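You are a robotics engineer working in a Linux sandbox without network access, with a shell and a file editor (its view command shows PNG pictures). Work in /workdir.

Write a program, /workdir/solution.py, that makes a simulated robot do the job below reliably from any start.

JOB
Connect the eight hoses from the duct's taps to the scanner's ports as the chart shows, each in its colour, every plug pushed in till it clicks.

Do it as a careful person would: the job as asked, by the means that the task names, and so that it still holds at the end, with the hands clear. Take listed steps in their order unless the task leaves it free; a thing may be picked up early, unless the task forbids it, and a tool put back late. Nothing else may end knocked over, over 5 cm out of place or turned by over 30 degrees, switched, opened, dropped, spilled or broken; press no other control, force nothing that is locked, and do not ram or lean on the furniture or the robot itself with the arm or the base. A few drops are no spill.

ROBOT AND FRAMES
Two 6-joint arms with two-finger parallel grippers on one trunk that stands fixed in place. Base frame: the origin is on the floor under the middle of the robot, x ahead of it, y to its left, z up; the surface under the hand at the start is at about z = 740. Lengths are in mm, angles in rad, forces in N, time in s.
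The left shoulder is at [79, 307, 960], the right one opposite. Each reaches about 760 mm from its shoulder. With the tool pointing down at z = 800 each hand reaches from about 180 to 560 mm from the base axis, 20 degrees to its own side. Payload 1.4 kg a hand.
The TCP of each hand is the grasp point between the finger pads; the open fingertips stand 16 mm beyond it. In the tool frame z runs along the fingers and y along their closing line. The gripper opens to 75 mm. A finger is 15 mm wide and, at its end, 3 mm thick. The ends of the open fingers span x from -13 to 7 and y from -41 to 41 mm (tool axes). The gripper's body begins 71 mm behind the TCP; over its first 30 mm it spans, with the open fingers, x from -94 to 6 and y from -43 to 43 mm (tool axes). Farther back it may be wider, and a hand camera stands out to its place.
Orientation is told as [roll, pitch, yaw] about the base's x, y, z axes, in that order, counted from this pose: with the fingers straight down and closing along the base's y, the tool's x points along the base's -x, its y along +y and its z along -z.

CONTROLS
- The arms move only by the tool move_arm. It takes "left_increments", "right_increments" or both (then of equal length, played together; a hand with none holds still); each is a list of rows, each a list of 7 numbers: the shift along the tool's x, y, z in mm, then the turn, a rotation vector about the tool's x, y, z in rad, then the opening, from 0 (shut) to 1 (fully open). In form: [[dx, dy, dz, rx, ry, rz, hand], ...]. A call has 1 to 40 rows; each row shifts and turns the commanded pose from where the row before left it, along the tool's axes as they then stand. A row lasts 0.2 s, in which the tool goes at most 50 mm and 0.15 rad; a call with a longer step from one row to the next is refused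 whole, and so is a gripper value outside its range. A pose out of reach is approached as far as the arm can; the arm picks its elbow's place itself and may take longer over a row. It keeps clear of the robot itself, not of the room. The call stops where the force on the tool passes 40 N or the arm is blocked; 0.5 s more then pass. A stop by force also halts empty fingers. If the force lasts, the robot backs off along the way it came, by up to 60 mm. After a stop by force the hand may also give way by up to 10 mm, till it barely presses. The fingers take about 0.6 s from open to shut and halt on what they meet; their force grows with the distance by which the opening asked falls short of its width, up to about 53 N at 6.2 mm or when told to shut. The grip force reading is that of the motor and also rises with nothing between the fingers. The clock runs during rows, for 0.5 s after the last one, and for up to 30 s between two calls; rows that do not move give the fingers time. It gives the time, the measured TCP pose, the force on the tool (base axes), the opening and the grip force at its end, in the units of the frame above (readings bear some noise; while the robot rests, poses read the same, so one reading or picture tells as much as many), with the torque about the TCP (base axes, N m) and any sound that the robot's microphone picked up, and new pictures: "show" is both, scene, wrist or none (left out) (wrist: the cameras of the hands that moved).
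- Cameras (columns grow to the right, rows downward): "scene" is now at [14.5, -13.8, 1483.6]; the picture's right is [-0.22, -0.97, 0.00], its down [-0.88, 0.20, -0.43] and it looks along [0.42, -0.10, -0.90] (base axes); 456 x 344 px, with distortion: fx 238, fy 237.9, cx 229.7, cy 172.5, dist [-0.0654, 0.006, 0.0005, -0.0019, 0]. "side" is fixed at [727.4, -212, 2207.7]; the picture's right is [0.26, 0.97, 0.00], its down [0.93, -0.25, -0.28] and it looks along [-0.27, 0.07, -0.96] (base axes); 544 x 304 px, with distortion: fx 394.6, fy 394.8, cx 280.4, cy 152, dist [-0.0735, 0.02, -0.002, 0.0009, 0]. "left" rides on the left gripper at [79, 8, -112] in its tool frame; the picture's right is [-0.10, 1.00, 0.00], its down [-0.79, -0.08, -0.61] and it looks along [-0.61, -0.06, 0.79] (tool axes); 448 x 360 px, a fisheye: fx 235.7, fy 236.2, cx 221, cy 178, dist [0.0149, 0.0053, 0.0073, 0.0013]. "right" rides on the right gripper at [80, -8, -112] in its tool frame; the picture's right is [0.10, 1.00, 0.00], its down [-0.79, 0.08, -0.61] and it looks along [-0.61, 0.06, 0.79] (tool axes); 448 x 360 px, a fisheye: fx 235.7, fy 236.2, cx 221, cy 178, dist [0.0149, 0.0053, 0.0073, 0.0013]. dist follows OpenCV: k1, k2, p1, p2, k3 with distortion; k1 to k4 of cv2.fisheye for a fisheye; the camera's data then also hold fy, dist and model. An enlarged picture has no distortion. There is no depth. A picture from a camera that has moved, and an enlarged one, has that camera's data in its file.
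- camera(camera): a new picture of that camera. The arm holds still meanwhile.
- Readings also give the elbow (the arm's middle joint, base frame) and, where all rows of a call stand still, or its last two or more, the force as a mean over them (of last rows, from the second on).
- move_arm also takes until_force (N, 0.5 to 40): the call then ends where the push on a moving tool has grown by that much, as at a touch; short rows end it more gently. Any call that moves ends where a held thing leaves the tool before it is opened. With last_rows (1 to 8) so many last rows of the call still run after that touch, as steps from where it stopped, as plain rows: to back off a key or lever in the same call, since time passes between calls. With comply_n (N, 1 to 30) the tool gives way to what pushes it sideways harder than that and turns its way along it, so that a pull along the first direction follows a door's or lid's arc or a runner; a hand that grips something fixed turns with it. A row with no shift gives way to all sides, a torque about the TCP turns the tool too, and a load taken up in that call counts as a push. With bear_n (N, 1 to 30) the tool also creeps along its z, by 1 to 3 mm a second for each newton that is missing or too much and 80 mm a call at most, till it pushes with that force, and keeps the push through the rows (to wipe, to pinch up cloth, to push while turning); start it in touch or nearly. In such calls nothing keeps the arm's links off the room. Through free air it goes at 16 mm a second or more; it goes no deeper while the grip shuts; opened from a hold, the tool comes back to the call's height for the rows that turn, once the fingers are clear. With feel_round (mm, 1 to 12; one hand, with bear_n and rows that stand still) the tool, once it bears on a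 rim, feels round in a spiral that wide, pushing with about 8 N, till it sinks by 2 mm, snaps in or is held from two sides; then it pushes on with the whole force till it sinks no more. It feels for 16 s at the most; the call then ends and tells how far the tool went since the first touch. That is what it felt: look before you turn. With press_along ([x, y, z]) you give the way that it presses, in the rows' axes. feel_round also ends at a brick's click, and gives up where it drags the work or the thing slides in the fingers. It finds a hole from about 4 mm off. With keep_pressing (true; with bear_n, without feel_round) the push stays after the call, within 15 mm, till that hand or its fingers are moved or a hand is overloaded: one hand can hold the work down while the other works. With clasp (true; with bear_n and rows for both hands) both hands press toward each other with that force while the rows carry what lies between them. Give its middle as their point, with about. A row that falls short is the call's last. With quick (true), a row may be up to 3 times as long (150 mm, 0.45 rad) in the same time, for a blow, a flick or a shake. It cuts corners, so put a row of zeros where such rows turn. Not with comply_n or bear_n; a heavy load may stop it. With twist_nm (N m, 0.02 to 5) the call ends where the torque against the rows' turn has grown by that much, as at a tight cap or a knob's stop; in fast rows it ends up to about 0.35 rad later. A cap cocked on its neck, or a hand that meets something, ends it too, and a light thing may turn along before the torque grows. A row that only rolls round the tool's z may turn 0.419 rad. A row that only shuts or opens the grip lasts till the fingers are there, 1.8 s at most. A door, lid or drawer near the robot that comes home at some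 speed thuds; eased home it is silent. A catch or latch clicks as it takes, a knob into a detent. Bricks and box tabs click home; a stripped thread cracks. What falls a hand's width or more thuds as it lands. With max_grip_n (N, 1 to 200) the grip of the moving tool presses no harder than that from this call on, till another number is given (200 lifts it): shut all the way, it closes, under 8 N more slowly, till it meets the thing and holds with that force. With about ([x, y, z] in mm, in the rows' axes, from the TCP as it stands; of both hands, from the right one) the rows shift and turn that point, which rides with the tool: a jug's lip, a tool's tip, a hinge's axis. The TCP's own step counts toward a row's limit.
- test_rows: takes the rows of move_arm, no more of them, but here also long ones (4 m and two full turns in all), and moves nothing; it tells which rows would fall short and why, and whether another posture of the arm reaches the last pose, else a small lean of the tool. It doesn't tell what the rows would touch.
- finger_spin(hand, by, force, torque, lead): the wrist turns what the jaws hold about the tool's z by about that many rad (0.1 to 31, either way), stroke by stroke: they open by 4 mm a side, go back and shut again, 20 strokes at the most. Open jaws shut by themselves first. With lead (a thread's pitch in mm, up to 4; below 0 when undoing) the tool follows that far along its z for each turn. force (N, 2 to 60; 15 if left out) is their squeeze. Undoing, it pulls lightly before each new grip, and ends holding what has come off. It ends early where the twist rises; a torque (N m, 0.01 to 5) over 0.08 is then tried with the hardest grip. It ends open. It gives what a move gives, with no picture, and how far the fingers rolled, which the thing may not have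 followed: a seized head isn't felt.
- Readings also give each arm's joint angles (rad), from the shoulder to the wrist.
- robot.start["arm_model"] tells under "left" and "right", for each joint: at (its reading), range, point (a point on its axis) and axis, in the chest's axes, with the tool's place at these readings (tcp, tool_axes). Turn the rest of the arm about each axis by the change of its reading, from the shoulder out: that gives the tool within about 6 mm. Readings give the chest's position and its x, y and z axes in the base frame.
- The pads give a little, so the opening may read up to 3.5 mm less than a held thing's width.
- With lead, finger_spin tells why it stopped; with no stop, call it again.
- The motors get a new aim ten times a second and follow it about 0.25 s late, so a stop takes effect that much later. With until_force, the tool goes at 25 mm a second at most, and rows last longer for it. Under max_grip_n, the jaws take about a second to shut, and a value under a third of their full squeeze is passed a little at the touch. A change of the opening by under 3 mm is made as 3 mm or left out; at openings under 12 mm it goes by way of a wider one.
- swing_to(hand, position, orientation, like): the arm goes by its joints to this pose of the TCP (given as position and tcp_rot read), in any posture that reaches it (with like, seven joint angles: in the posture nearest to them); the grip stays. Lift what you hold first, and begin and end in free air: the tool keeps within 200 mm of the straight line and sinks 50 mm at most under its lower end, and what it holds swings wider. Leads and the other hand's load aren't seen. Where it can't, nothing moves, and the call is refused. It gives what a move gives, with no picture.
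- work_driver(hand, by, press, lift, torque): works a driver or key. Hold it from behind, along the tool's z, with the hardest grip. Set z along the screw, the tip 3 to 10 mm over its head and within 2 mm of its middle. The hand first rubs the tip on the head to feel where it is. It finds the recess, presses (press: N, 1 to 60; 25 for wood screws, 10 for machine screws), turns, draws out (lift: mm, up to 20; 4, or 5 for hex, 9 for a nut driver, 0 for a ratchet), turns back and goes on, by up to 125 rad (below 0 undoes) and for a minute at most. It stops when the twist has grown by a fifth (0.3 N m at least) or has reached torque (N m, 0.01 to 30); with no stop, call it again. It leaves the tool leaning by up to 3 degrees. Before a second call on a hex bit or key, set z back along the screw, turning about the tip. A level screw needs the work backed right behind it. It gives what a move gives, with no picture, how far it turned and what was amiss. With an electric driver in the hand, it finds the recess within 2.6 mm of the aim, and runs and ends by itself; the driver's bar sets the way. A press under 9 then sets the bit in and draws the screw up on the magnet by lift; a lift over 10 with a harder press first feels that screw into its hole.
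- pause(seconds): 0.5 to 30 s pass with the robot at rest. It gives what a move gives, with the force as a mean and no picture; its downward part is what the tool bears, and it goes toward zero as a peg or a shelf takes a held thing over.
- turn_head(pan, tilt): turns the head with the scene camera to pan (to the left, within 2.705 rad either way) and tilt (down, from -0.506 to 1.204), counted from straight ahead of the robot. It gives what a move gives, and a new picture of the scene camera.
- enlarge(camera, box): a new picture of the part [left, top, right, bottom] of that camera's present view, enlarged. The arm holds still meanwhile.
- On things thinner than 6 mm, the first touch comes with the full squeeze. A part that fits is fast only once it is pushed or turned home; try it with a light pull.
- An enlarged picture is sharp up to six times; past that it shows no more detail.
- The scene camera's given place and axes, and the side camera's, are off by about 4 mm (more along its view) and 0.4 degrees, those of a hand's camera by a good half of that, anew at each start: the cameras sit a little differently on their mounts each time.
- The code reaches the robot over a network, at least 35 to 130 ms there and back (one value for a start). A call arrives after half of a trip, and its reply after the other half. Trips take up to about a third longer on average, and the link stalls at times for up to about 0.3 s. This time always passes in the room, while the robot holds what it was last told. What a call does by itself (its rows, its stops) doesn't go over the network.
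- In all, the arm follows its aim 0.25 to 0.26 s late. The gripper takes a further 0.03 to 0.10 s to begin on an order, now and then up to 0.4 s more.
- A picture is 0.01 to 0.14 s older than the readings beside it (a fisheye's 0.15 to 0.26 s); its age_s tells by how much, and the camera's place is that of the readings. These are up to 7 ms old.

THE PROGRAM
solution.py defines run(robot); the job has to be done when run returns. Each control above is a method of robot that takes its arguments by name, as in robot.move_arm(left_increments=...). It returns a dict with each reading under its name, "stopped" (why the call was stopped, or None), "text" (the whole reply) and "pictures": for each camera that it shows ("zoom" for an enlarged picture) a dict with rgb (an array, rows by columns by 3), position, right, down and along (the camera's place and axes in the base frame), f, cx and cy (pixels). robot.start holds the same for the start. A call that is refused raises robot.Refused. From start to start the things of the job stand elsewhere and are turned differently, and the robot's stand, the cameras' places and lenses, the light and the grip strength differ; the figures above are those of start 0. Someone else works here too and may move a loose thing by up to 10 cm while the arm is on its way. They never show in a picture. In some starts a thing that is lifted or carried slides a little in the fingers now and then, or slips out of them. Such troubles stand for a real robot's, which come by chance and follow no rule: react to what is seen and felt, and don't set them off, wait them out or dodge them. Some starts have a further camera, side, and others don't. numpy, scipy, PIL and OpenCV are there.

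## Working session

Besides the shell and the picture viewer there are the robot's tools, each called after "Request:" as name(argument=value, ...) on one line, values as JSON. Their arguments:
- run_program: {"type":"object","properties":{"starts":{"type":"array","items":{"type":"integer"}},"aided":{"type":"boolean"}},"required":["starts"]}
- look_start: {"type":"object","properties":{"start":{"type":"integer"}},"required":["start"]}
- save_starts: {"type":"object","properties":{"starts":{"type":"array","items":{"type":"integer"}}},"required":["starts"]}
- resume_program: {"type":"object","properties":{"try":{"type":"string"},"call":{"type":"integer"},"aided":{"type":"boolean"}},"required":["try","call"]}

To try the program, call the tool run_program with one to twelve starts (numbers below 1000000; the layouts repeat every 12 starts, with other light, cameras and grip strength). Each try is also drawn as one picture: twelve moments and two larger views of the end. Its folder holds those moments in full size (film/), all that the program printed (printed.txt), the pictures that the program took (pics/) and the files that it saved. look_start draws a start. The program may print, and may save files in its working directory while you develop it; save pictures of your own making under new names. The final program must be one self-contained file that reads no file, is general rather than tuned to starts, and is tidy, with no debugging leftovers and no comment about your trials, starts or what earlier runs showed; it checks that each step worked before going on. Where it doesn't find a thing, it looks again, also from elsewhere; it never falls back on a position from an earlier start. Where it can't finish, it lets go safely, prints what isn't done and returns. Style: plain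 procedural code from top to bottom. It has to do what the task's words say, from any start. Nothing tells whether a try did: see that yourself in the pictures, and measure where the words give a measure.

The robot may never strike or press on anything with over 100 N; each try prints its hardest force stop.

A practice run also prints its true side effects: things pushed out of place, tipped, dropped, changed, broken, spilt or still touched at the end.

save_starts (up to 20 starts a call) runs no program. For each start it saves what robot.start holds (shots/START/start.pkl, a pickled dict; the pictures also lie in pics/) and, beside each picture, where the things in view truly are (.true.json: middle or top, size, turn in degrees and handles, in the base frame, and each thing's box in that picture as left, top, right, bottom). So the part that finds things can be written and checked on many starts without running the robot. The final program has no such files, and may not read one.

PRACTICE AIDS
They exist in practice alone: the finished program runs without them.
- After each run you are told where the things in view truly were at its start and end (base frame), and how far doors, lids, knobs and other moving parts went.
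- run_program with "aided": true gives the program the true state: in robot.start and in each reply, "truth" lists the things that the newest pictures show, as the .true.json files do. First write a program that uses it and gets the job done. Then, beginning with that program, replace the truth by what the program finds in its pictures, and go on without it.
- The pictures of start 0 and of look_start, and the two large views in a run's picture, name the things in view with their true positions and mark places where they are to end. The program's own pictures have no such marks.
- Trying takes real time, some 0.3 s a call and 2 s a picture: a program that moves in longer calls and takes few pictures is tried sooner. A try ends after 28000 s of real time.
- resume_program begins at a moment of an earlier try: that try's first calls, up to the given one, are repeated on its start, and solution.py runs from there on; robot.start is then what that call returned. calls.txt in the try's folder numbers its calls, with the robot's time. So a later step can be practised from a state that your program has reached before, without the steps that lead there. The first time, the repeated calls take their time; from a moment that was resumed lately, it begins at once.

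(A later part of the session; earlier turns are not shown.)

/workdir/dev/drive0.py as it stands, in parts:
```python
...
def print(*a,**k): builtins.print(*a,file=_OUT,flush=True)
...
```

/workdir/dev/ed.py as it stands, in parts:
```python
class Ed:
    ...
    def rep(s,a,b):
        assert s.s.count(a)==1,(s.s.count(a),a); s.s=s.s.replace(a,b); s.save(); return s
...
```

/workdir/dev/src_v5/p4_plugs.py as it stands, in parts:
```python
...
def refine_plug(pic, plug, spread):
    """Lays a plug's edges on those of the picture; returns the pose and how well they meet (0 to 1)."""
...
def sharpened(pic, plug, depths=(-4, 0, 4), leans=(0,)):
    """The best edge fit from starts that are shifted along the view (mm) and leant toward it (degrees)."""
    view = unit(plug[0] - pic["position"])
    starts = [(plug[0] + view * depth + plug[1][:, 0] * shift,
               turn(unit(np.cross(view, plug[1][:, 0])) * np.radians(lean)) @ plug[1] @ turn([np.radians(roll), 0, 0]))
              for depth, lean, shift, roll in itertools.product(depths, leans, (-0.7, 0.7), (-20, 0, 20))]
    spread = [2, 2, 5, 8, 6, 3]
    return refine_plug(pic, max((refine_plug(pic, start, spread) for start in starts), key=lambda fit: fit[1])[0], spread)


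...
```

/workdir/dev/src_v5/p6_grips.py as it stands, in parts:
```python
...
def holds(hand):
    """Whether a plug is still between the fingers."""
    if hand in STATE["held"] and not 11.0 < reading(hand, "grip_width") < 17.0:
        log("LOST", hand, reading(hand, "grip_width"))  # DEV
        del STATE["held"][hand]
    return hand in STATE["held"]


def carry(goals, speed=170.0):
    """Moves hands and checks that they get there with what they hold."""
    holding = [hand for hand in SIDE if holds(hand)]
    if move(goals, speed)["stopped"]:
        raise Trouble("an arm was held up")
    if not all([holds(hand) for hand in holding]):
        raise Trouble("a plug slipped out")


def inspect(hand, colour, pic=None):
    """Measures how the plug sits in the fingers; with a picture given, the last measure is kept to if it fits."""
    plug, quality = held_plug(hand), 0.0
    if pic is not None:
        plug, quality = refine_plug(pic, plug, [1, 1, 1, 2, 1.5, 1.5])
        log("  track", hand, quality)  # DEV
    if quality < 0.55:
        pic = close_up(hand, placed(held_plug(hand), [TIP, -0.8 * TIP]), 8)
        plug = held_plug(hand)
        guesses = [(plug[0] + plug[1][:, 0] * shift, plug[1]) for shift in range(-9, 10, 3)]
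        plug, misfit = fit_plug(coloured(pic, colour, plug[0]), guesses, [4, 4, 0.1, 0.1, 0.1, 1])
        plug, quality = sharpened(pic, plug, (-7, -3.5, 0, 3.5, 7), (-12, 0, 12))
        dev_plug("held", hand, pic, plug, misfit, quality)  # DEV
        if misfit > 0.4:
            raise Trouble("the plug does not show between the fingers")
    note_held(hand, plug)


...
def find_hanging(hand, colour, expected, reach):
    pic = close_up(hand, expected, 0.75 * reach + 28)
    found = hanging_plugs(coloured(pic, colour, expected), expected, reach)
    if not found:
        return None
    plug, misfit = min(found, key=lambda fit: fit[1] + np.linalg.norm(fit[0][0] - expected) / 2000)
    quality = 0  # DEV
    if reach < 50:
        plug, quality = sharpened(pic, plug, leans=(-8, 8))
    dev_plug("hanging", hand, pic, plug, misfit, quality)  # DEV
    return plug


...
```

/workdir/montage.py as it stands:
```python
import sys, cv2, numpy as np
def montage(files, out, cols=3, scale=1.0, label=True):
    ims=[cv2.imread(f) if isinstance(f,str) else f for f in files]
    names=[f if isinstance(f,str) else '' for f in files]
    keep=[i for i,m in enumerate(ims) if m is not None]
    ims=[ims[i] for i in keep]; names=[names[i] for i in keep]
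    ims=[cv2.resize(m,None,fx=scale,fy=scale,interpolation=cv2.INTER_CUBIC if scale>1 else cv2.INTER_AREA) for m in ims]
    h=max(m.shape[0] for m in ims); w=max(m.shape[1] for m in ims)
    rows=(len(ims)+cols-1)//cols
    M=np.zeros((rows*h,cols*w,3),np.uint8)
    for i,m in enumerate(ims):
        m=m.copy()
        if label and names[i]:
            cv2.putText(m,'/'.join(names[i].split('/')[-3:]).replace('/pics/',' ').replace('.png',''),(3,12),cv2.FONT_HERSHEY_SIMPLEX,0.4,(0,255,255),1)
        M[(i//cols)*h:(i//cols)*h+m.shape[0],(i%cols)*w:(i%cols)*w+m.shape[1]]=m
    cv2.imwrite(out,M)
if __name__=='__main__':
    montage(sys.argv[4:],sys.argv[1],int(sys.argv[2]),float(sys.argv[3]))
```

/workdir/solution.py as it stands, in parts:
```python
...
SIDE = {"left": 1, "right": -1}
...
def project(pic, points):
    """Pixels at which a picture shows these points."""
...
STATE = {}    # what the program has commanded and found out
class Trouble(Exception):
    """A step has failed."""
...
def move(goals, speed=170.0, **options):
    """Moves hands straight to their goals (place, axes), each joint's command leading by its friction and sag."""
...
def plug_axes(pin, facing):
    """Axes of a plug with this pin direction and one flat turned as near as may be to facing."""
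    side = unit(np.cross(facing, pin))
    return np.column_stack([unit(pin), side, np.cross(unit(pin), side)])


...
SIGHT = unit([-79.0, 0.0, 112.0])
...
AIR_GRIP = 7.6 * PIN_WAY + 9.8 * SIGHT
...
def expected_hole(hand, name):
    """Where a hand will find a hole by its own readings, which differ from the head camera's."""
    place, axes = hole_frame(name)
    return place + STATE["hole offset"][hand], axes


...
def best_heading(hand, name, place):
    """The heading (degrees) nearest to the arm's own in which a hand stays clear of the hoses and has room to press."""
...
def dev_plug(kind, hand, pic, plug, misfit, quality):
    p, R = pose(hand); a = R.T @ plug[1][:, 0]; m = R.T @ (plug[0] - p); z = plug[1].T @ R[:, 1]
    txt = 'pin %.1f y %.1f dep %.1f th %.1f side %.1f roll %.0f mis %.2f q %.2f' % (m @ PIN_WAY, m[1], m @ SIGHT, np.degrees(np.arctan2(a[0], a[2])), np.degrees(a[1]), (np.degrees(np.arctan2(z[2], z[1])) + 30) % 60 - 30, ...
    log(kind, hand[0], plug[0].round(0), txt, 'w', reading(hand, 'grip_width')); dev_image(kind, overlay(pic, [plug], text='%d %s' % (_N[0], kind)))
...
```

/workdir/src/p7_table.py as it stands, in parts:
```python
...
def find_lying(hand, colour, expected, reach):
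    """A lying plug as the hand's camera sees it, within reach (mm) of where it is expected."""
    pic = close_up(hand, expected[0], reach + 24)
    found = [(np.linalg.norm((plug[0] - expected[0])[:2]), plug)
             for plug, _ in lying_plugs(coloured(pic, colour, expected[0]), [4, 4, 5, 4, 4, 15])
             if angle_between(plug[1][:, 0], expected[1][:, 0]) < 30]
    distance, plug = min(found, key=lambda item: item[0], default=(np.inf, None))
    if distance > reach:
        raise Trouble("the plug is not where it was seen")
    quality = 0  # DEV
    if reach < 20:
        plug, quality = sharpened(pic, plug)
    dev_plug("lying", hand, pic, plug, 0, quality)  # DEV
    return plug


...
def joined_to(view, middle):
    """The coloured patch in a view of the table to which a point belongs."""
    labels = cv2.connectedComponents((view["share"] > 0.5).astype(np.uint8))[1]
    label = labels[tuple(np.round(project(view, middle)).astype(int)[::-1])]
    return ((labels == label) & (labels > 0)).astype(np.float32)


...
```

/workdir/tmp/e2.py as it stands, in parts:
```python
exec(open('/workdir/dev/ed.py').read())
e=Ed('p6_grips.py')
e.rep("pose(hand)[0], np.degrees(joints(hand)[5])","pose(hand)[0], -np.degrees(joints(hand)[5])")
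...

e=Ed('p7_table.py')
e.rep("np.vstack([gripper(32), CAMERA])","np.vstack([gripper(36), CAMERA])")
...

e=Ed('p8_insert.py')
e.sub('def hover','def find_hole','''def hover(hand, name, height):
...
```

```bash
cd /workdir; awk '$1>=912 && $1<=1020' runs/059_start62/out.txt | cut -c1-190 | grep -vE "slide|track" | head -100; ls runs/059_start62 | grep -E "^0(39|40|41|42)"
```

```text
 917 1230.4   swung left [-2. -2.  2. -2.  6.  6.]
 917 1230.4 ====== ('B', '1', 'red')
 917 1230.4 checkpoint
 920 1240.9 hanging l [ 311.    6. 1017.] pin 14.7 y -31.9 dep 145.1 th 58.7 side -28.9 roll 27 mis 0.09 q 0.00 w 74.6
 920 1240.9   hangs at [-34.   6.  -8.] (87, 90, 0, 345)
 922 1243.3 hanging l [ 318.   -4. 1008.] pin 19.4 y 5.8 dep 76.2 th 52.3 side -22.6 roll 13 mis 0.05 q 0.90 w 74.6
 924 1247.0 hanging l [ 316.   -4. 1015.] pin 1.3 y -5.2 dep 36.7 th 55.1 side -1.4 roll 13 mis 0.02 q 0.89 w 41.6
 926 1249.6 hanging l [ 315.   -3. 1016.] pin 7.0 y -0.4 dep 9.2 th 54.1 side 1.3 roll 10 mis 0.03 q 0.86 w 41.6
 928 1251.7 held l [ 316.   -3. 1016.] pin 6.8 y 0.2 dep 8.7 th 54.3 side -0.0 roll 13 mis 0.05 q 0.89 w 14.6
 930 1257.8 held l [ 431.   95. 1047.] pin 6.6 y 0.5 dep 8.7 th 53.9 side 0.2 roll 12 mis 0.05 q 0.84 w 14.6
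 931 1257.8 held r [ 370.  -93. 1047.] pin 8.4 y -0.5 dep 6.9 th 58.5 side -0.3 roll -14 mis 0.06 q 0.88 w 14.2
 931 1257.8 faults [np.float64(0.16), np.float64(0.55)]
 931 1257.8 checkpoint
 934 1265.1 held l [461.  38. 915.] pin 6.5 y -0.0 dep 8.9 th 54.0 side 0.0 roll 13 mis 0.06 q 0.85 w 14.6
 935 1265.1 find l B s 0.96 ahead -6.1 left -1.6 h 55.3 view 2.5 -0.1 lean 3.3 off [ -1.3   1.1 -14.1] [0.8 3.4 1.3]
 937 1269.0 watch l B s 0.93 ahead -3.9 left 1.7 h 19.2 view 0.0 2.1 lean 0.1 held [21.1  0.4 26.3]
 939 1270.5 watch l B s 0.87 ahead -0.5 left 1.3 h 8.2 view 1.2 1.7 lean 0.6 held [20.9  0.6 26. ]
 940 1271.8   nudge 4 -6.6 got [ -0.3   1.2   6.6  -7.9 -11.    0.8]
 941 1271.8 watch l B s 0.85 ahead -0.8 left -0.4 h 6.6 view 0.9 -0.1 lean 0.9 held [20.7  0.4 26.2]
 941 1271.8 TRY l B ahead -0.8 left -0.4 h 6.6 skew -13 cam 45
 948 1278.0 watch l B s 0.85 ahead 2.0 left -0.6 h -3.4 view 1.2 -0.4 lean 1.1 held [20.2  0.1 26.6]
 948 1278.0 ENTER left B 0 3.153 True
 949 1278.0 held r [288.  74. 881.] pin 8.4 y -0.5 dep 7.5 th 58.4 side -0.9 roll -14 mis 0.05 q 0.82 w 14.2
 950 1278.0 find r 1 s 0.97 ahead -10.9 left 1.4 h 55.6 view 3.5 1.7 lean 4.2 off [-4.6 17.9 19.6] [ 3.5 -2.6 -0.7]
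 952 1282.2 watch r 1 s 0.96 ahead -4.7 left -1.9 h 18.6 view 1.8 -1.8 lean 0.6 held [24.5 -0.8 24.5]
 954 1283.8 watch r 1 s 0.94 ahead -3.6 left -1.6 h 5.9 view -1.4 -1.5 lean 0.6 held [24.5 -1.2 24.6]
 955 1285.0   nudge 4 8.4 got [ 2.1  1.1  0.9 -2.3  8.1 -1. ]
 956 1285.0 watch r 1 s 0.94 ahead -3.3 left 0.9 h 5.8 view -1.0 0.9 lean 0.9 held [24.  -0.7 24.6]
 957 1286.2   nudge 4 -4.5 got [ 1.3 -0.4  3.  -2.3 -6.3  0.3]
 958 1286.2 watch r 1 s 0.94 ahead -4.3 left 0.2 h 5.6 view -2.1 0.3 lean 0.7 held [24.3 -0.9 24.4]
 958 1286.2 TRY r 1 ahead -4.3 left 0.2 h 5.6 skew 1 cam 18
 967 1294.0 watch r 1 s 0.93 ahead -2.4 left -0.7 h -3.1 view -3.7 -0.6 lean 2.2 held [24.4 -1.2 23.8]
 967 1294.0 ENTER right 1 0 3.727 True
 967 1294.0   press 14
 969 1296.6 watch l B s 0.66 ahead 3.9 left -0.9 h -8.3 view 1.7 -0.7 lean 1.3 held [20.4  0.3 26.9]
 969 1296.6 SEAL left B 14 7.913
 969 1296.6   press 12
 971 1299.3 watch r 1 s 0.92 ahead 1.3 left -0.5 h -5.7 view -1.1 -0.5 lean 0.7 held [23.4 -0.7 25.3]
 971 1299.3 SEAL right 1 14 5.954
 971 1299.3   press 28
 972 1299.3   !! move_arm ['heard: snap']
 972 1301.9 SEAT left B 28
 977 1310.2   light 6.2 14.6 23.786
 979 1315.5 NOTE tilted 24 55.0 [ 0.3 -1.1 -1.9]
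 980 1315.5 held r [277.  55. 823.] pin 6.6 y -1.4 dep -4.1 th 17.1 side 0.8 roll 28 mis 0.15 q 0.69 w 12.8
 980 1315.5   press 28
 982 1319.8 watch r 1 s 0.94 ahead -5.6 left 1.0 h 1.9 view -4.8 1.1 lean 17.5 held [15.3 -1.2 24.7]
 982 1319.8   depth 1.083
 984 1324.7   move r [277.  55. 828.] err [1.6 5.6 8. ] [ 1.2 -1.2  0. ] sag [-1  0  7  7 11 -2] F [-0.2, 0.4, 3.2]
 985 1324.7 standing r [282.  66. 820.] pin 16.4 y 0.4 dep 4.5 th 59.1 side 0.3 roll -18 mis 0.09 q 0.74 w 28.8
 986 1326.9   move r [276.  54. 823.] err [ 5.   7.2 10.3] [ 2.3 -1.6 -0. ] sag [ 1 -1  4 27  5 -2] F [-1.5, -1.1, 2.4]
 987 1326.9 standing r [283.  66. 819.] pin 14.2 y 0.7 dep 4.7 th 56.8 side 0.1 roll -30 mis 0.05 q 0.77 w 28.8
 988 1329.0   move r [274.  52. 819.] err [ 4.3  9.4 13.8] [ 2.4 -1.6 -0. ] sag [ 1 10 10 14  7  0] F [0.6, -0.6, 3.0]
 989 1329.0 standing r [281.  67. 819.] pin 14.0 y 1.2 dep 4.8 th 57.5 side 0.2 roll -30 mis 0.04 q 0.79 w 28.8
 990 1331.1   move r [271.  51. 819.] err [ 6.8 10.6 14.1] [ 2.9 -2.1 -0. ] sag [ 1  2 10 29  9 -4] F [0.8, -0.3, 2.8]
 991 1331.1 standing r [281.  68. 819.] pin 13.9 y 1.4 dep 5.5 th 57.4 side 0.4 roll -30 mis 0.05 q 0.75 w 28.8
 992 1333.1   move r [270.  51. 819.] err [ 7.9 11.1 14.4] [ 2.7 -2.3  0. ] sag [ 0  0 18 30 10 -9] F [1.8, 0.2, 3.8]
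 993 1333.1 standing r [280.  67. 819.] pin 14.1 y 0.6 dep 4.6 th 57.2 side 0.4 roll -30 mis 0.04 q 0.81 w 28.8
 993 1333.1 TROUBLE the fingers do not get round the plug in its hole
 998 1339.0 standing r [284.  65. 820.] pin 14.8 y -4.6 dep 6.9 th 58.4 side -0.4 roll 30 mis 0.09 q 0.77 w 28.8
 999 1341.2   move r [279.  53. 824.] err [-3.1  7.   6.5] [ 1.7 -0.4  1.1] sag [-9  2  6  3 -6  5] F [-2.0, -0.8, 3.4]
1000 1341.2 standing r [284.  65. 819.] pin 11.5 y -4.5 dep 7.8 th 55.6 side -0.6 roll 29 mis 0.04 q 0.78 w 28.8
1001 1343.1   move r [281.  51. 821.] err [-5.4  8.7  8.5] [ 1.9 -0.   1.7] sag [-11  10   7  -5 -11   7] F [-3.0, 0.2, 4.1]
1002 1343.1 standing r [284.  65. 819.] pin 11.2 y -4.4 dep 7.9 th 55.9 side -1.3 roll 28 mis 0.05 q 0.78 w 28.8
1003 1345.0   move r [282.  49. 819.] err [-6.4 10.1 10.2] [ 2.3 -0.   1.8] sag [-13  13   7  -3 -13  10] F [-3.6, 0.7, 3.9]
1004 1345.0 standing r [284.  64. 819.] pin 11.1 y -4.3 dep 8.1 th 56.0 side -1.2 roll 28 mis 0.05 q 0.76 w 28.8
1005 1347.0   move r [284.  48. 818.] err [-7.5 12.  11.1] [ 2.6 -0.1  2. ] sag [-23   8   7  -1 -12  13] F [-3.7, 0.0, 4.9]
1006 1347.0 standing r [284.  64. 819.] pin 11.0 y -4.4 dep 7.0 th 56.3 side -1.3 roll 28 mis 0.05 q 0.77 w 28.6
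1008 1348.5 held r [285.  64. 819.] pin 11.6 y -0.5 dep 6.6 th 56.2 side 0.7 roll 29 mis 0.05 q 0.76 w 13.2
1009 1352.4   light 6.5 13.8 23.243
1011 1357.5 NOTE tilted 23 55.1 [-0.8  2.9 -2.1]
1012 1357.5 held r [281.  62. 818.] pin 10.5 y -1.0 dep 0.2 th 30.6 side -0.9 roll -14 mis 0.09 q 0.72 w 13.0
1012 1357.5   press 40
1014 1361.9 watch r 1 s 0.96 ahead -3.5 left 0.1 h -4.3 view -5.3 0.5 lean 0.9 held [21.4 -1.4 28.7]
1014 1361.9   depth 7.99
1014 1361.9   press 38
1015 1361.9   !! move_arm ['heard: snap']
1015 1364.5 SEAT right 1 38s
1018 1369.0 ====== ('A', '3', 'red')
1018 1369.0 checkpoint
0390_watch.jpg
0391_held.jpg
0392_find.jpg
0394_watch.jpg
0396_watch.jpg
0398_watch.jpg
0404_watch.jpg
0406_held.jpg
0407_find.jpg
0409_watch.jpg
0411_watch.jpg
0413_watch.jpg
0423_watch.jpg
0425_held.jpg
0426_find.jpg
0428_watch.jpg
```

```bash
cd /workdir; ls runs/059_start62/film | head -20; python3 montage.py tmp/m.png 3 1 runs/059_start62/{0392_find,0398_watch,0404_watch,0447_find,0461_watch,0471_watch}.jpg; grep -n "^ *39[0-9]\|^ *40[0-4]" runs/059_start62/calls.txt | cut -c1-200 | head -20
```

```text
00_0s.png
01_74s.png
02_200s.png
03_390s.png
04_665s.png
05_1013s.png
06_1310s.png
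07_1492s.png
08_1731s.png
09_1967s.png
10_2179s.png
11_2384s.png
390:390 560.6 s enlarge
391:391 560.9 s enlarge
392:392 563.0 s enlarge
393:393 565.9 s move_arm
394:394 566.0 s enlarge
395:395 567.6 s move_arm
396:396 567.6 s enlarge
397:397 569.0 s move_arm
398:398 569.0 s enlarge
399:399 570.7 s move_arm
400:400 571.6 s move_arm
401:401 572.3 s move_arm
402:402 573.1 s move_arm
403:403 574.7 s move_arm
404:404 574.7 s enlarge
```

View /workdir/tmp/m.png

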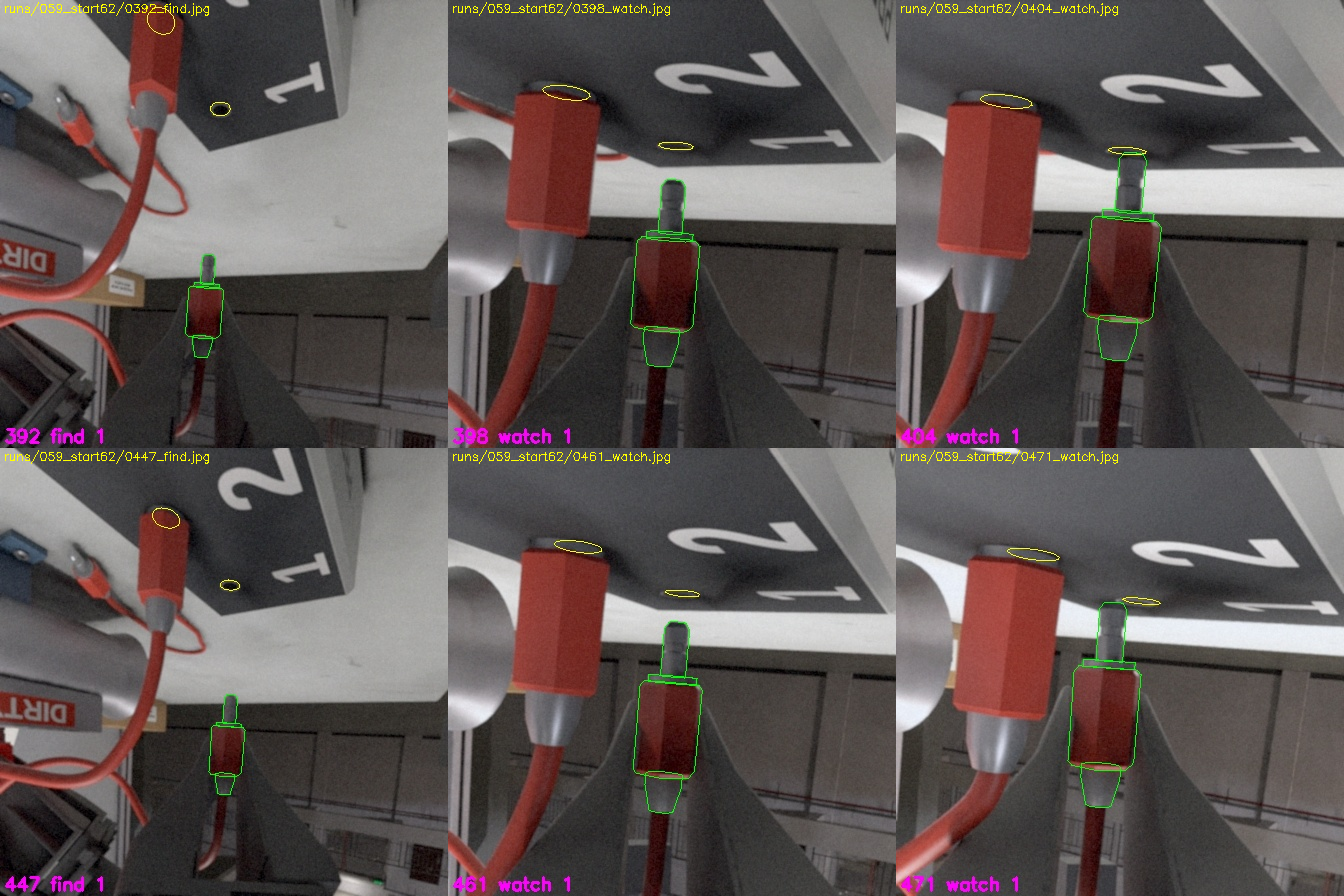

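```bash
cd /workdir; for d in runs/0[4-5]*_start{2,14,26,38,50}; do [ -f $d/out.txt ] && python3 dev/sum.py $d | grep -E "##|B1:" | cut -c1-200; done
cat > tmp/h.py <<'E'
import sys,pickle,zlib,glob,os,numpy as np
os.chdir('/workdir/tmp')
exec(open('/workdir/solution.py').read())
for d in sorted(glob.glob('/workdir/runs/059_start*')):
    fs=sorted(glob.glob(d+'/state_*.bin')); S=pickle.loads(zlib.decompress(open(fs[-1],'rb').read())); STATE.update(S)
    fr=STATE['frame']['scanner']; yaw=np.degrees(np.arctan2(fr[1][1,0],fr[1][0,0]))
    out=[]
    for lean in (54,58,47):
        pin=np.array([np.sin(np.radians(lean)),0,np.cos(np.radians(lean))])
        row=[]
        for name,hand in (('1','right'),('2','right'),('3','right'),('5','right'),('4','left'),('6','left'),('7','left'),('8','left')):
            STATE['held'][hand]=(AIR_GRIP,plug_axes(pin,SIGHT))
            try: h=best_heading(hand,name,expected_hole(hand,name)[0]); row.append('%3.0f'%(-SIDE[hand]*(h-yaw)))
            except Trouble: row.append('  x')
        out.append(' '.join(row))
    print(d[-2:],fr[0].round()[:2],'%4.0f'%yaw,' | '.join(out))
E
python3 tmp/h.py
```

```text
## runs/042_start2
185 B1: S P(4.0) Slllh Hhhhh f0.67/0.32 B+ 1+ B@28~~~~ 1@38s
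## runs/047_start38
196 B1: S P(3.7) Slllh Hhhh f0.67/0.23 B+ 1+ B@28~~~~ (305 force) 1@32s
## runs/049_start38
## runs/054_start50
184 B1: S P(3.9) Slllh Hhhhh f0.68/0.54 B+ 1+ 1:14/5.2 1:20/6.4 B@28 <tilted 21 55.6 [-0.2  0.8 -3.1]> 1@28s
60 [ 375. -148.]    0  42  38  32  22  42  42  42  42 |  42  38  32  28  42  42  42  42 |  42  38  32  22  42  42  42   x
61 [ 389. -156.]    0  42  38  32  22  42  42  42  42 |  42  38  32  26  42  42  42  42 |  42  38  32  22  42  42  42  54
62 [291. -95.]   -0  52  54  54  56  52  52  50  48 |  54  54  56  58  54  52  50  50 |  50  50  52  52  50  48  48  46
63 [ 380. -100.]    0  42  42  40  30  42  42  42  42 |  42  42  40  30  42  42  42  42 |  42  42  40  30  42  42  42  42
64 [386. -56.]   -0  42  42  42  36  42  42  42  42 |  42  42  42  36  42  42  42  42 |  42  42  42  36  42  42  42  42
65 [ 337. -141.]    0  48  48  48  48  42  42  42  42 |  50  42  38  50  44  42  42  42 |  42  42  42  42  42  42  42  44
66 [384.  52.]    0  42  42  42  42  36  42  42  42 |  42  42  42  42  36  42  42  42 |  42  42  42  42  36  42  42  42
67 [ 335. -100.]   -0  46  48  50  50  42  42  42  42 |  50  42  42  36  46  42  42  42 |  42  42  42  44  42  42  42  42
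68 [281. -54.]   -0  54  54  56  56  60  58  58  56 |  54  56  56  56  60  60  58  56 |  52  52  54  54  58  56  56  54
69 [394.  -5.]    0  42  42  42  38  42  42  42  42 |  42  42  42  38  42  42  42  42 |  42  42  42  38  42  42  42  42
70 [383. -94.]    0  42  42  38  28  42  42  42  42 |  42  42  38  28  42  42  42  42 |  42  42  38  28  42  42  42  42
71 [440.   4.]   -0  42  42  42  36  36  42  42  42 |  42  42  42  36  36  42  42  42 |  42  42  42  36  36  42  42  42
```

```bash
cd /workdir; for d in runs/0[3-5]*_start*; do [ -f $d/out.txt ] && python3 dev/sum.py $d | grep -oE ".{0,28}\([0-9]+ [a-z ]*(left the tool|thud)[a-z ]*\).{0,40}" | sed "s|^|$(basename $d) |"; done | cut -c1-140 | tail -50
```

```text
031_start3 316 F4: Sllll (339 thud)h Hhhh f0.34/0.78 F+ 4+ F@27 4@27
031_start9 345 E7: (346 left the tool) Sllll (369 thud)h Hhhh (381 left the to
033_start4  Sllll (107 thud)h Hh Hh Hh Hhhhh Hh Hh H
035_start4 13 XY: Slllll <got 0.87> (36 thud) Sllll <got 0.66> (59 thud) Slllll <got 
035_start4 0.85> (84 thud) Sllll <got 1.14> (107 thud)
035_start4 107 XY: Sllllll <got 0.73> (134 thud) Sllllll <got 0.73> (161 thud) Sllllll !
035_start4 he plug] Sllllll <got 1.09> (209 thud) S P(3.1) S P(3.7) !245[a place is out o
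035_start9 13 XY: Slll (27 thud left the tool) !27[an arm was held up] Slll <got 0.47>
035_start9  (50 thud) Slll <got 0.44> (71 thud) Sll !83[the fingers do not get down to 
035_start9 8) S P(3.8) Slll <got 0.68> (168 thud) S P(3.8) Slll <got 0.98> (210 thud)
035_start9 S P(3.6) Sllllll <got 0.58> (258 thud) S P(3.6) S P(3.6) Slllll <got 1.10> (32
036_start12 13 XY: Slll <got 0.48> (32 thud) Slll <got 0.43> (53 thud) Sll !65[the p
036_start12 g] S P(3.4) Slll <got 0.53> (120 thud) S P(3.8) S P(3.4) Slll <got 0.66> (181 
036_start12 181 XY: Slll <got 0.59> (202 thud) Sllll <got 0.57> (226 thud) S P(3.4) S 
036_start14 13 XY: Slll <got 0.80> (32 thud) Slll <got 0.54> (53 thud) S P(3.4) S P(
036_start14 as held up] Slll <got 0.80> (248 thud)
036_start14 248 XY: Slll <got 0.35> (269 thud) Slll <got 0.43> (290 thud) Sllllll !313
036_start14 o the plug] Slll <got 0.65> (335 thud) S P(3.4) S P(3.1) S P(3.1) Slll <got 0.
036_start14 55> (416 thud)
036_start21 13 XY: Slll <got 0.52> (32 thud) Slll <got 0.50> (53 thud) Slll <got 1.2
036_start21 8> (74 thud) Slllll !94[a place is out of reach] S P
036_start21 6) S P(3.6) Slll <got 0.52> (176 thud)
036_start21 ) S P(4.0) Sllll <got 0.66> (240 thud) Sllll <got 0.64> (264 thud) S P(3.2) S 
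036_start21 P(4.0) Sllll <got 0.57> (328 thud) S P(3.2) S P(3.2) Sllllll !391[the fing
036_start21 o the plug] Slll <got 0.68> (437 thud)
037_start16  did not close on the plug] (624 left the tool)
037_start8  on the plug] (695 blocked) (696 left the tool)
040_start16 58[a place is out of reach] (66 thud)
040_start16 t come between the fingers] (196 thud)
040_start16 t come between the fingers] (295 thud)
040_start16 t come between the fingers] (428 thud)
042_start9 3.1) S P(3.1) Sllllh Hhhhhh (575 left the tool) !575[an arm was held up] LOST(575)
047_start37 110 C5: S P(3.7) (129 thud) Sllllh Hhhh f1.15/0.28h Hhhhh f0.18/0.3
047_start40 335 A3: Slllll (364 thud left the tool) !364[an arm was held up] LOST(364) (365
047_start42 p] !669[an arm was held up] (676 thud)
047_start43 331 E7: Slll (349 left the tool) !349[an arm was held up] LOST(349)
047_start47 249 A3: Slll (268 left the tool) !268[an arm was held up] LOST(268)
054_start49 140 C5: S P(4.0) (161 thud) Sllllll <shallow grip> Slllh Hhhh f0.62
054_start49 620 A3: S (628 thud) P(0.0) !639[the hose is not where it wa
054_start49 755 E7: Sllllll (783 thud left the tool) !783[an arm was held up] LOST(783)
054_start53 727 E7: S P(3.8) Slllll (773 thud left the tool) !773[an arm was held up] LOST(773)
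054_start53 1324 G8: S (1332 thud) !1334[the hose is not where it was seen
054_start53 1450 H6: S (1459 thud) !1461[the hose is not where it was seen
054_start57 370 E7: Sllll (394 thud)h Hhhhhh f0.3/0.68 E- E+ 7+ E@28 7@28
059_start62 802 B1: S P(3.6) Slll (844 thud left the tool) !844[an arm was held up] LOST(844)
059_start64 13 D2: Slll (28 left the tool) !28[an arm was held up] LOST(28)
059_start64 453 F4: Slll (472 thud left the tool) !472[an arm was held up] LOST(472)
059_start70 576 G8: Slll (595 left the tool) !595[an arm was held up] LOST(595)
059_start71 4: Slll <shallow grip> Slll (475 left the tool) !475[an arm was held up] LOST(475)
```

```bash
cd /workdir; for d in runs/05[4-9]*_start*; do [ -f $d/out.txt ] && grep -h TROUBLE $d/out.txt | cut -c21- | sed -E 's/hole .*/hole/' ; done | sort | uniq -c | sort -rn; ls runs | sed 's/_.*//' | uniq -c | tail -12; df -h /workdir | tail -1
```

```text
     30 a place is out of reach
     11 the hand is held back
     11 no red hose can be taken
     11 no blue hose can be taken
     10 an arm was held up
      8 the fingers do not get down to the plug
      6 the plug is not where it was seen
      4 the hose is not where it was seen
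      3 the pin does not find hole
      3 the hanging plug does not come between the fingers
      2 the plug has shifted in the fingers
      2 hole
      1 the pin does not go into hole
      1 the fingers do not get round the plug in its hole
      1 the fingers did not close on the plug
      1 the fingers did not close on the hose
      1 048
      6 049
      2 050
      6 051
      1 052
      1 053
     12 054
      1 055
      1 056
      1 057
      1 058
     12 059
/dev/vda        252G   11G   71G  14% /
```

```bash
cd /workdir; cat > tmp/edit1.py <<'E'
exec(open('/workdir/dev/ed.py').read())
e=Ed('p6_grips.py')
e.rep('''    if move(goals, speed)["stopped"]:
        raise Trouble("an arm was held up")
    if not all([holds(hand) for hand in holding]):
        raise Trouble("a plug slipped out")
''','''    stopped = move(goals, speed)["stopped"]
    if not all([holds(hand) for hand in holding]):
        raise Trouble("a plug slipped out")
    if stopped:
        raise Trouble("an arm was held up")
''')
e.rep('''        plug, quality = sharpened(pic, plug, (-7, -3.5, 0, 3.5, 7), (-12, 0, 12))
        dev_plug("held", hand, pic, plug, misfit, quality)  # DEV
''','''        plug = sharpened(pic, plug, (-7, -3.5, 0, 3.5, 7), (-12, 0, 12))
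        dev_plug("held", hand, pic, plug, misfit, 0)  # DEV
''')
e.rep('''    plug, misfit = min(found, key=lambda fit: fit[1] + np.linalg.norm(fit[0][0] - expected) / 2000)
    quality = 0  # DEV
    if reach < 50:
        plug, quality = sharpened(pic, plug, leans=(-8, 8))
    dev_plug("hanging", hand, pic, plug, misfit, quality)  # DEV
''','''    plug, _ = min(found, key=lambda fit: fit[1] + np.linalg.norm(fit[0][0] - expected) / 2000)
    if reach < 50:
        plug = sharpened(pic, plug, leans=(-8, 8))
    dev_plug("hanging", hand, pic, plug, _, 0)  # DEV
''')
e=Ed('p4_plugs.py')
e.rep('''    return refine_plug(pic, max((refine_plug(pic, start, spread) for start in starts), key=lambda fit: fit[1])[0], spread)
''','''    best, _ = max((refine_plug(pic, start, spread) for start in starts), key=lambda fit: fit[1])
    return refine_plug(pic, best, spread)[0]
''')
e=Ed('p7_table.py')
e.rep('''    quality = 0  # DEV
    if reach < 20:
        plug, quality = sharpened(pic, plug)
    dev_plug("lying", hand, pic, plug, 0, quality)  # DEV
''','''    if reach < 20:
        plug = sharpened(pic, plug)
    dev_plug("lying", hand, pic, plug, 0, 0)  # DEV
''')
e.rep('''    label = labels[tuple(np.round(project(view, middle)).astype(int)[::-1])]
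    return ((labels == label) & (labels > 0)).astype(np.float32)
''','''    cell = np.clip(np.round(project(view, middle)).astype(int)[::-1], 0, np.subtract(labels.shape, 1))
    return ((labels == labels[tuple(cell)]) & (labels > 0)).astype(np.float32)
''')
e=Ed('p8_insert.py')
e.rep('''        plug, quality = sharpened(pic, plug)
        dev_plug("standing", hand, pic, plug, misfit, quality)  # DEV
''','''        plug = sharpened(pic, plug)
        dev_plug("standing", hand, pic, plug, misfit, 0)  # DEV
''')
E
cat dev/ed.py; python3 tmp/edit1.py; diff -r src dev/src_v5 | grep -c '^[<>]'; grep -n "sharpened" src/*.py
python3 dev/build.py -final; python3 -m pyflakes solution.py 2>&1 | head; grep -nE "DEV|dev_|log\(|open\(|pickle|_N\[" solution.py; awk 'length>125{print FILENAME": "FNR": "length}' solution.py
```

```text
class Ed:
    def __init__(s,f): s.f='/workdir/src/'+f; s.s=open(s.f).read()
    def sub(s,a,b,new):
        i=s.s.index(a); j=s.s.index(b,i) if b else len(s.s); s.s=s.s[:i]+new+s.s[j:]; s.save(); return s
    def rep(s,a,b):
        assert s.s.count(a)==1,(s.s.count(a),a); s.s=s.s.replace(a,b); s.save(); return s
    def save(s): open(s.f,'w').write(s.s)
32
src/p4_plugs.py:161:def sharpened(pic, plug, depths=(-4, 0, 4), leans=(0,)):
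src/p6_grips.py:61:        plug = sharpened(pic, plug, (-7, -3.5, 0, 3.5, 7), (-12, 0, 12))
src/p6_grips.py:124:        plug = sharpened(pic, plug, leans=(-8, 8))
src/p7_table.py:121:        plug = sharpened(pic, plug)
src/p8_insert.py:266:        plug = sharpened(pic, plug)
1847 lines
python3.13: No module named pyflakes
solution.py: 934: 127
solution.py: 1186: 126
solution.py: 1256: 128
solution.py: 1344: 128
solution.py: 1364: 130
solution.py: 1442: 126
solution.py: 1600: 128
```

```bash
cd /workdir; cat > dev/lint.py <<'E'
import ast,builtins,symtable,sys,collections
src=open('/workdir/solution.py').read(); tree=ast.parse(src)
top=symtable.symtable(src,'s','exec'); glob={s.get_name() for s in top.get_symbols() if s.is_assigned() or s.is_imported() or s.is_namespace()}
used=collections.Counter(n.id for n in ast.walk(tree) if isinstance(n,ast.Name) and isinstance(n.ctx,ast.Load))
def walk(t):
    for s in t.get_symbols():
        if s.is_global() and s.is_referenced() and s.get_name() not in glob and not hasattr(builtins,s.get_name()): print('undefined',t.get_name(),s.get_name())
    for c in t.get_children(): walk(c)
walk(top)
print('unused globals',[g for g in glob if not used[g]])
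for f in ast.walk(tree):
    if isinstance(f,ast.FunctionDef):
        st={n.id for n in ast.walk(f) if isinstance(n,ast.Name) and isinstance(n.ctx,ast.Store)}|{a.arg for a in f.args.args}
        ld={n.id for n in ast.walk(f) if isinstance(n,ast.Name) and isinstance(n.ctx,ast.Load)}
        if st-ld-{'_'}: print('unused in',f.name,st-ld-{'_'})
        sh=st&glob
        if sh: print('shadows in',f.name,sh)
for i,l in enumerate(src.split('\n')):
    if len(l)>120: print(i+1,len(l),l.strip()[:70])
E
python3 dev/lint.py
```

```text
unused globals ['run']
shadows in project {'y'}
shadows in sight_line {'y'}
shadows in grid {'y'}
shadows in reading {'name'}
shadows in begin {'y'}
shadows in study_plate {'name'}
shadows in glyphs {'y'}
shadows in read_chart {'i', 'name'}
shadows in hanging_plugs {'swing'}
shadows in plate_of {'name'}
shadows in hole_frame {'name'}
shadows in hole_pattern {'y', 'name'}
shadows in search_hole {'rise', 'name'}
shadows in fit_hole {'name'}
shadows in hang_out {'y'}
shadows in box {'y'}
shadows in expected_hole {'name'}
shadows in best_heading {'name'}
shadows in hover {'name'}
shadows in find_hole {'name'}
shadows in watch_hole {'name'}
shadows in line_up {'name'}
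shadows in enter {'name'}
shadows in press {'name'}
shadows in start_in {'name'}
shadows in seat {'name'}
shadows in start_both {'name'}
shadows in run {'name'}
254 125 steps = {hand: rows_between(hand, ([STATE["aim"][hand]] + aims[hand])[
527 123 where = grid(np.add(bounds, (-RIM, RIM, -RIM, RIM)), 0.5, 0)[..., :2] 
781 121 guesses = [(middle, plug_axes(turn(np.radians(ray * swing + across * l
800 123 """Points of the plate around a hole, and up to rim beyond its edge, i
871 121 HANDOVERS = ((87, 90, 0, 345), (-6, 34, 3, 430), (-15, 15, 2, 430), (8
934 127 return max(abs(grip_lean(hand) - lean) / 10, abs(axes[1, 0]) / 0.15, a
1159 124 beside = sample(view["share"], project(view, placed(plug, np.vstack([l
1186 126 """Lowers a hand slowly to a pose at which it may meet the table; the 
1204 121 """Takes a lying plug, looking at it again on the way down. If the han
1256 128 """The best way to take a hose itself, close behind a plug: its cost, 
1265 124 choices.append((cost + (skew / 25)**2 + abs(tilt - 10) / 30, middle, b
1282 125 view = top_view(sample(pic["rgb"], project(pic, grid(bounds, 1, middle
1344 128 for place in (first, beside_rig(hand, distance - 40, x + 90 * aside, 9
1351 122 """Where the hose that is taken here is best laid down again: how far 
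1364 130 """Picks a hose of this colour up by a plug. If no plug lies well, or 
1442 126 if reaches(hand, *low) and reaches(hand, *high) and pressing(hand, arm
1512 121 return np.pad(np.linalg.inv([level(np.degrees(q[0])) @ rates, -rates[2
1562 122 for short, aside, beyond in ((0, 0, 2), (1.5, 0, 4), (1, 1.2, 3), (1, 
1600 128 """Pushes an entered pin through the hole's seal, entering it anew if 
```

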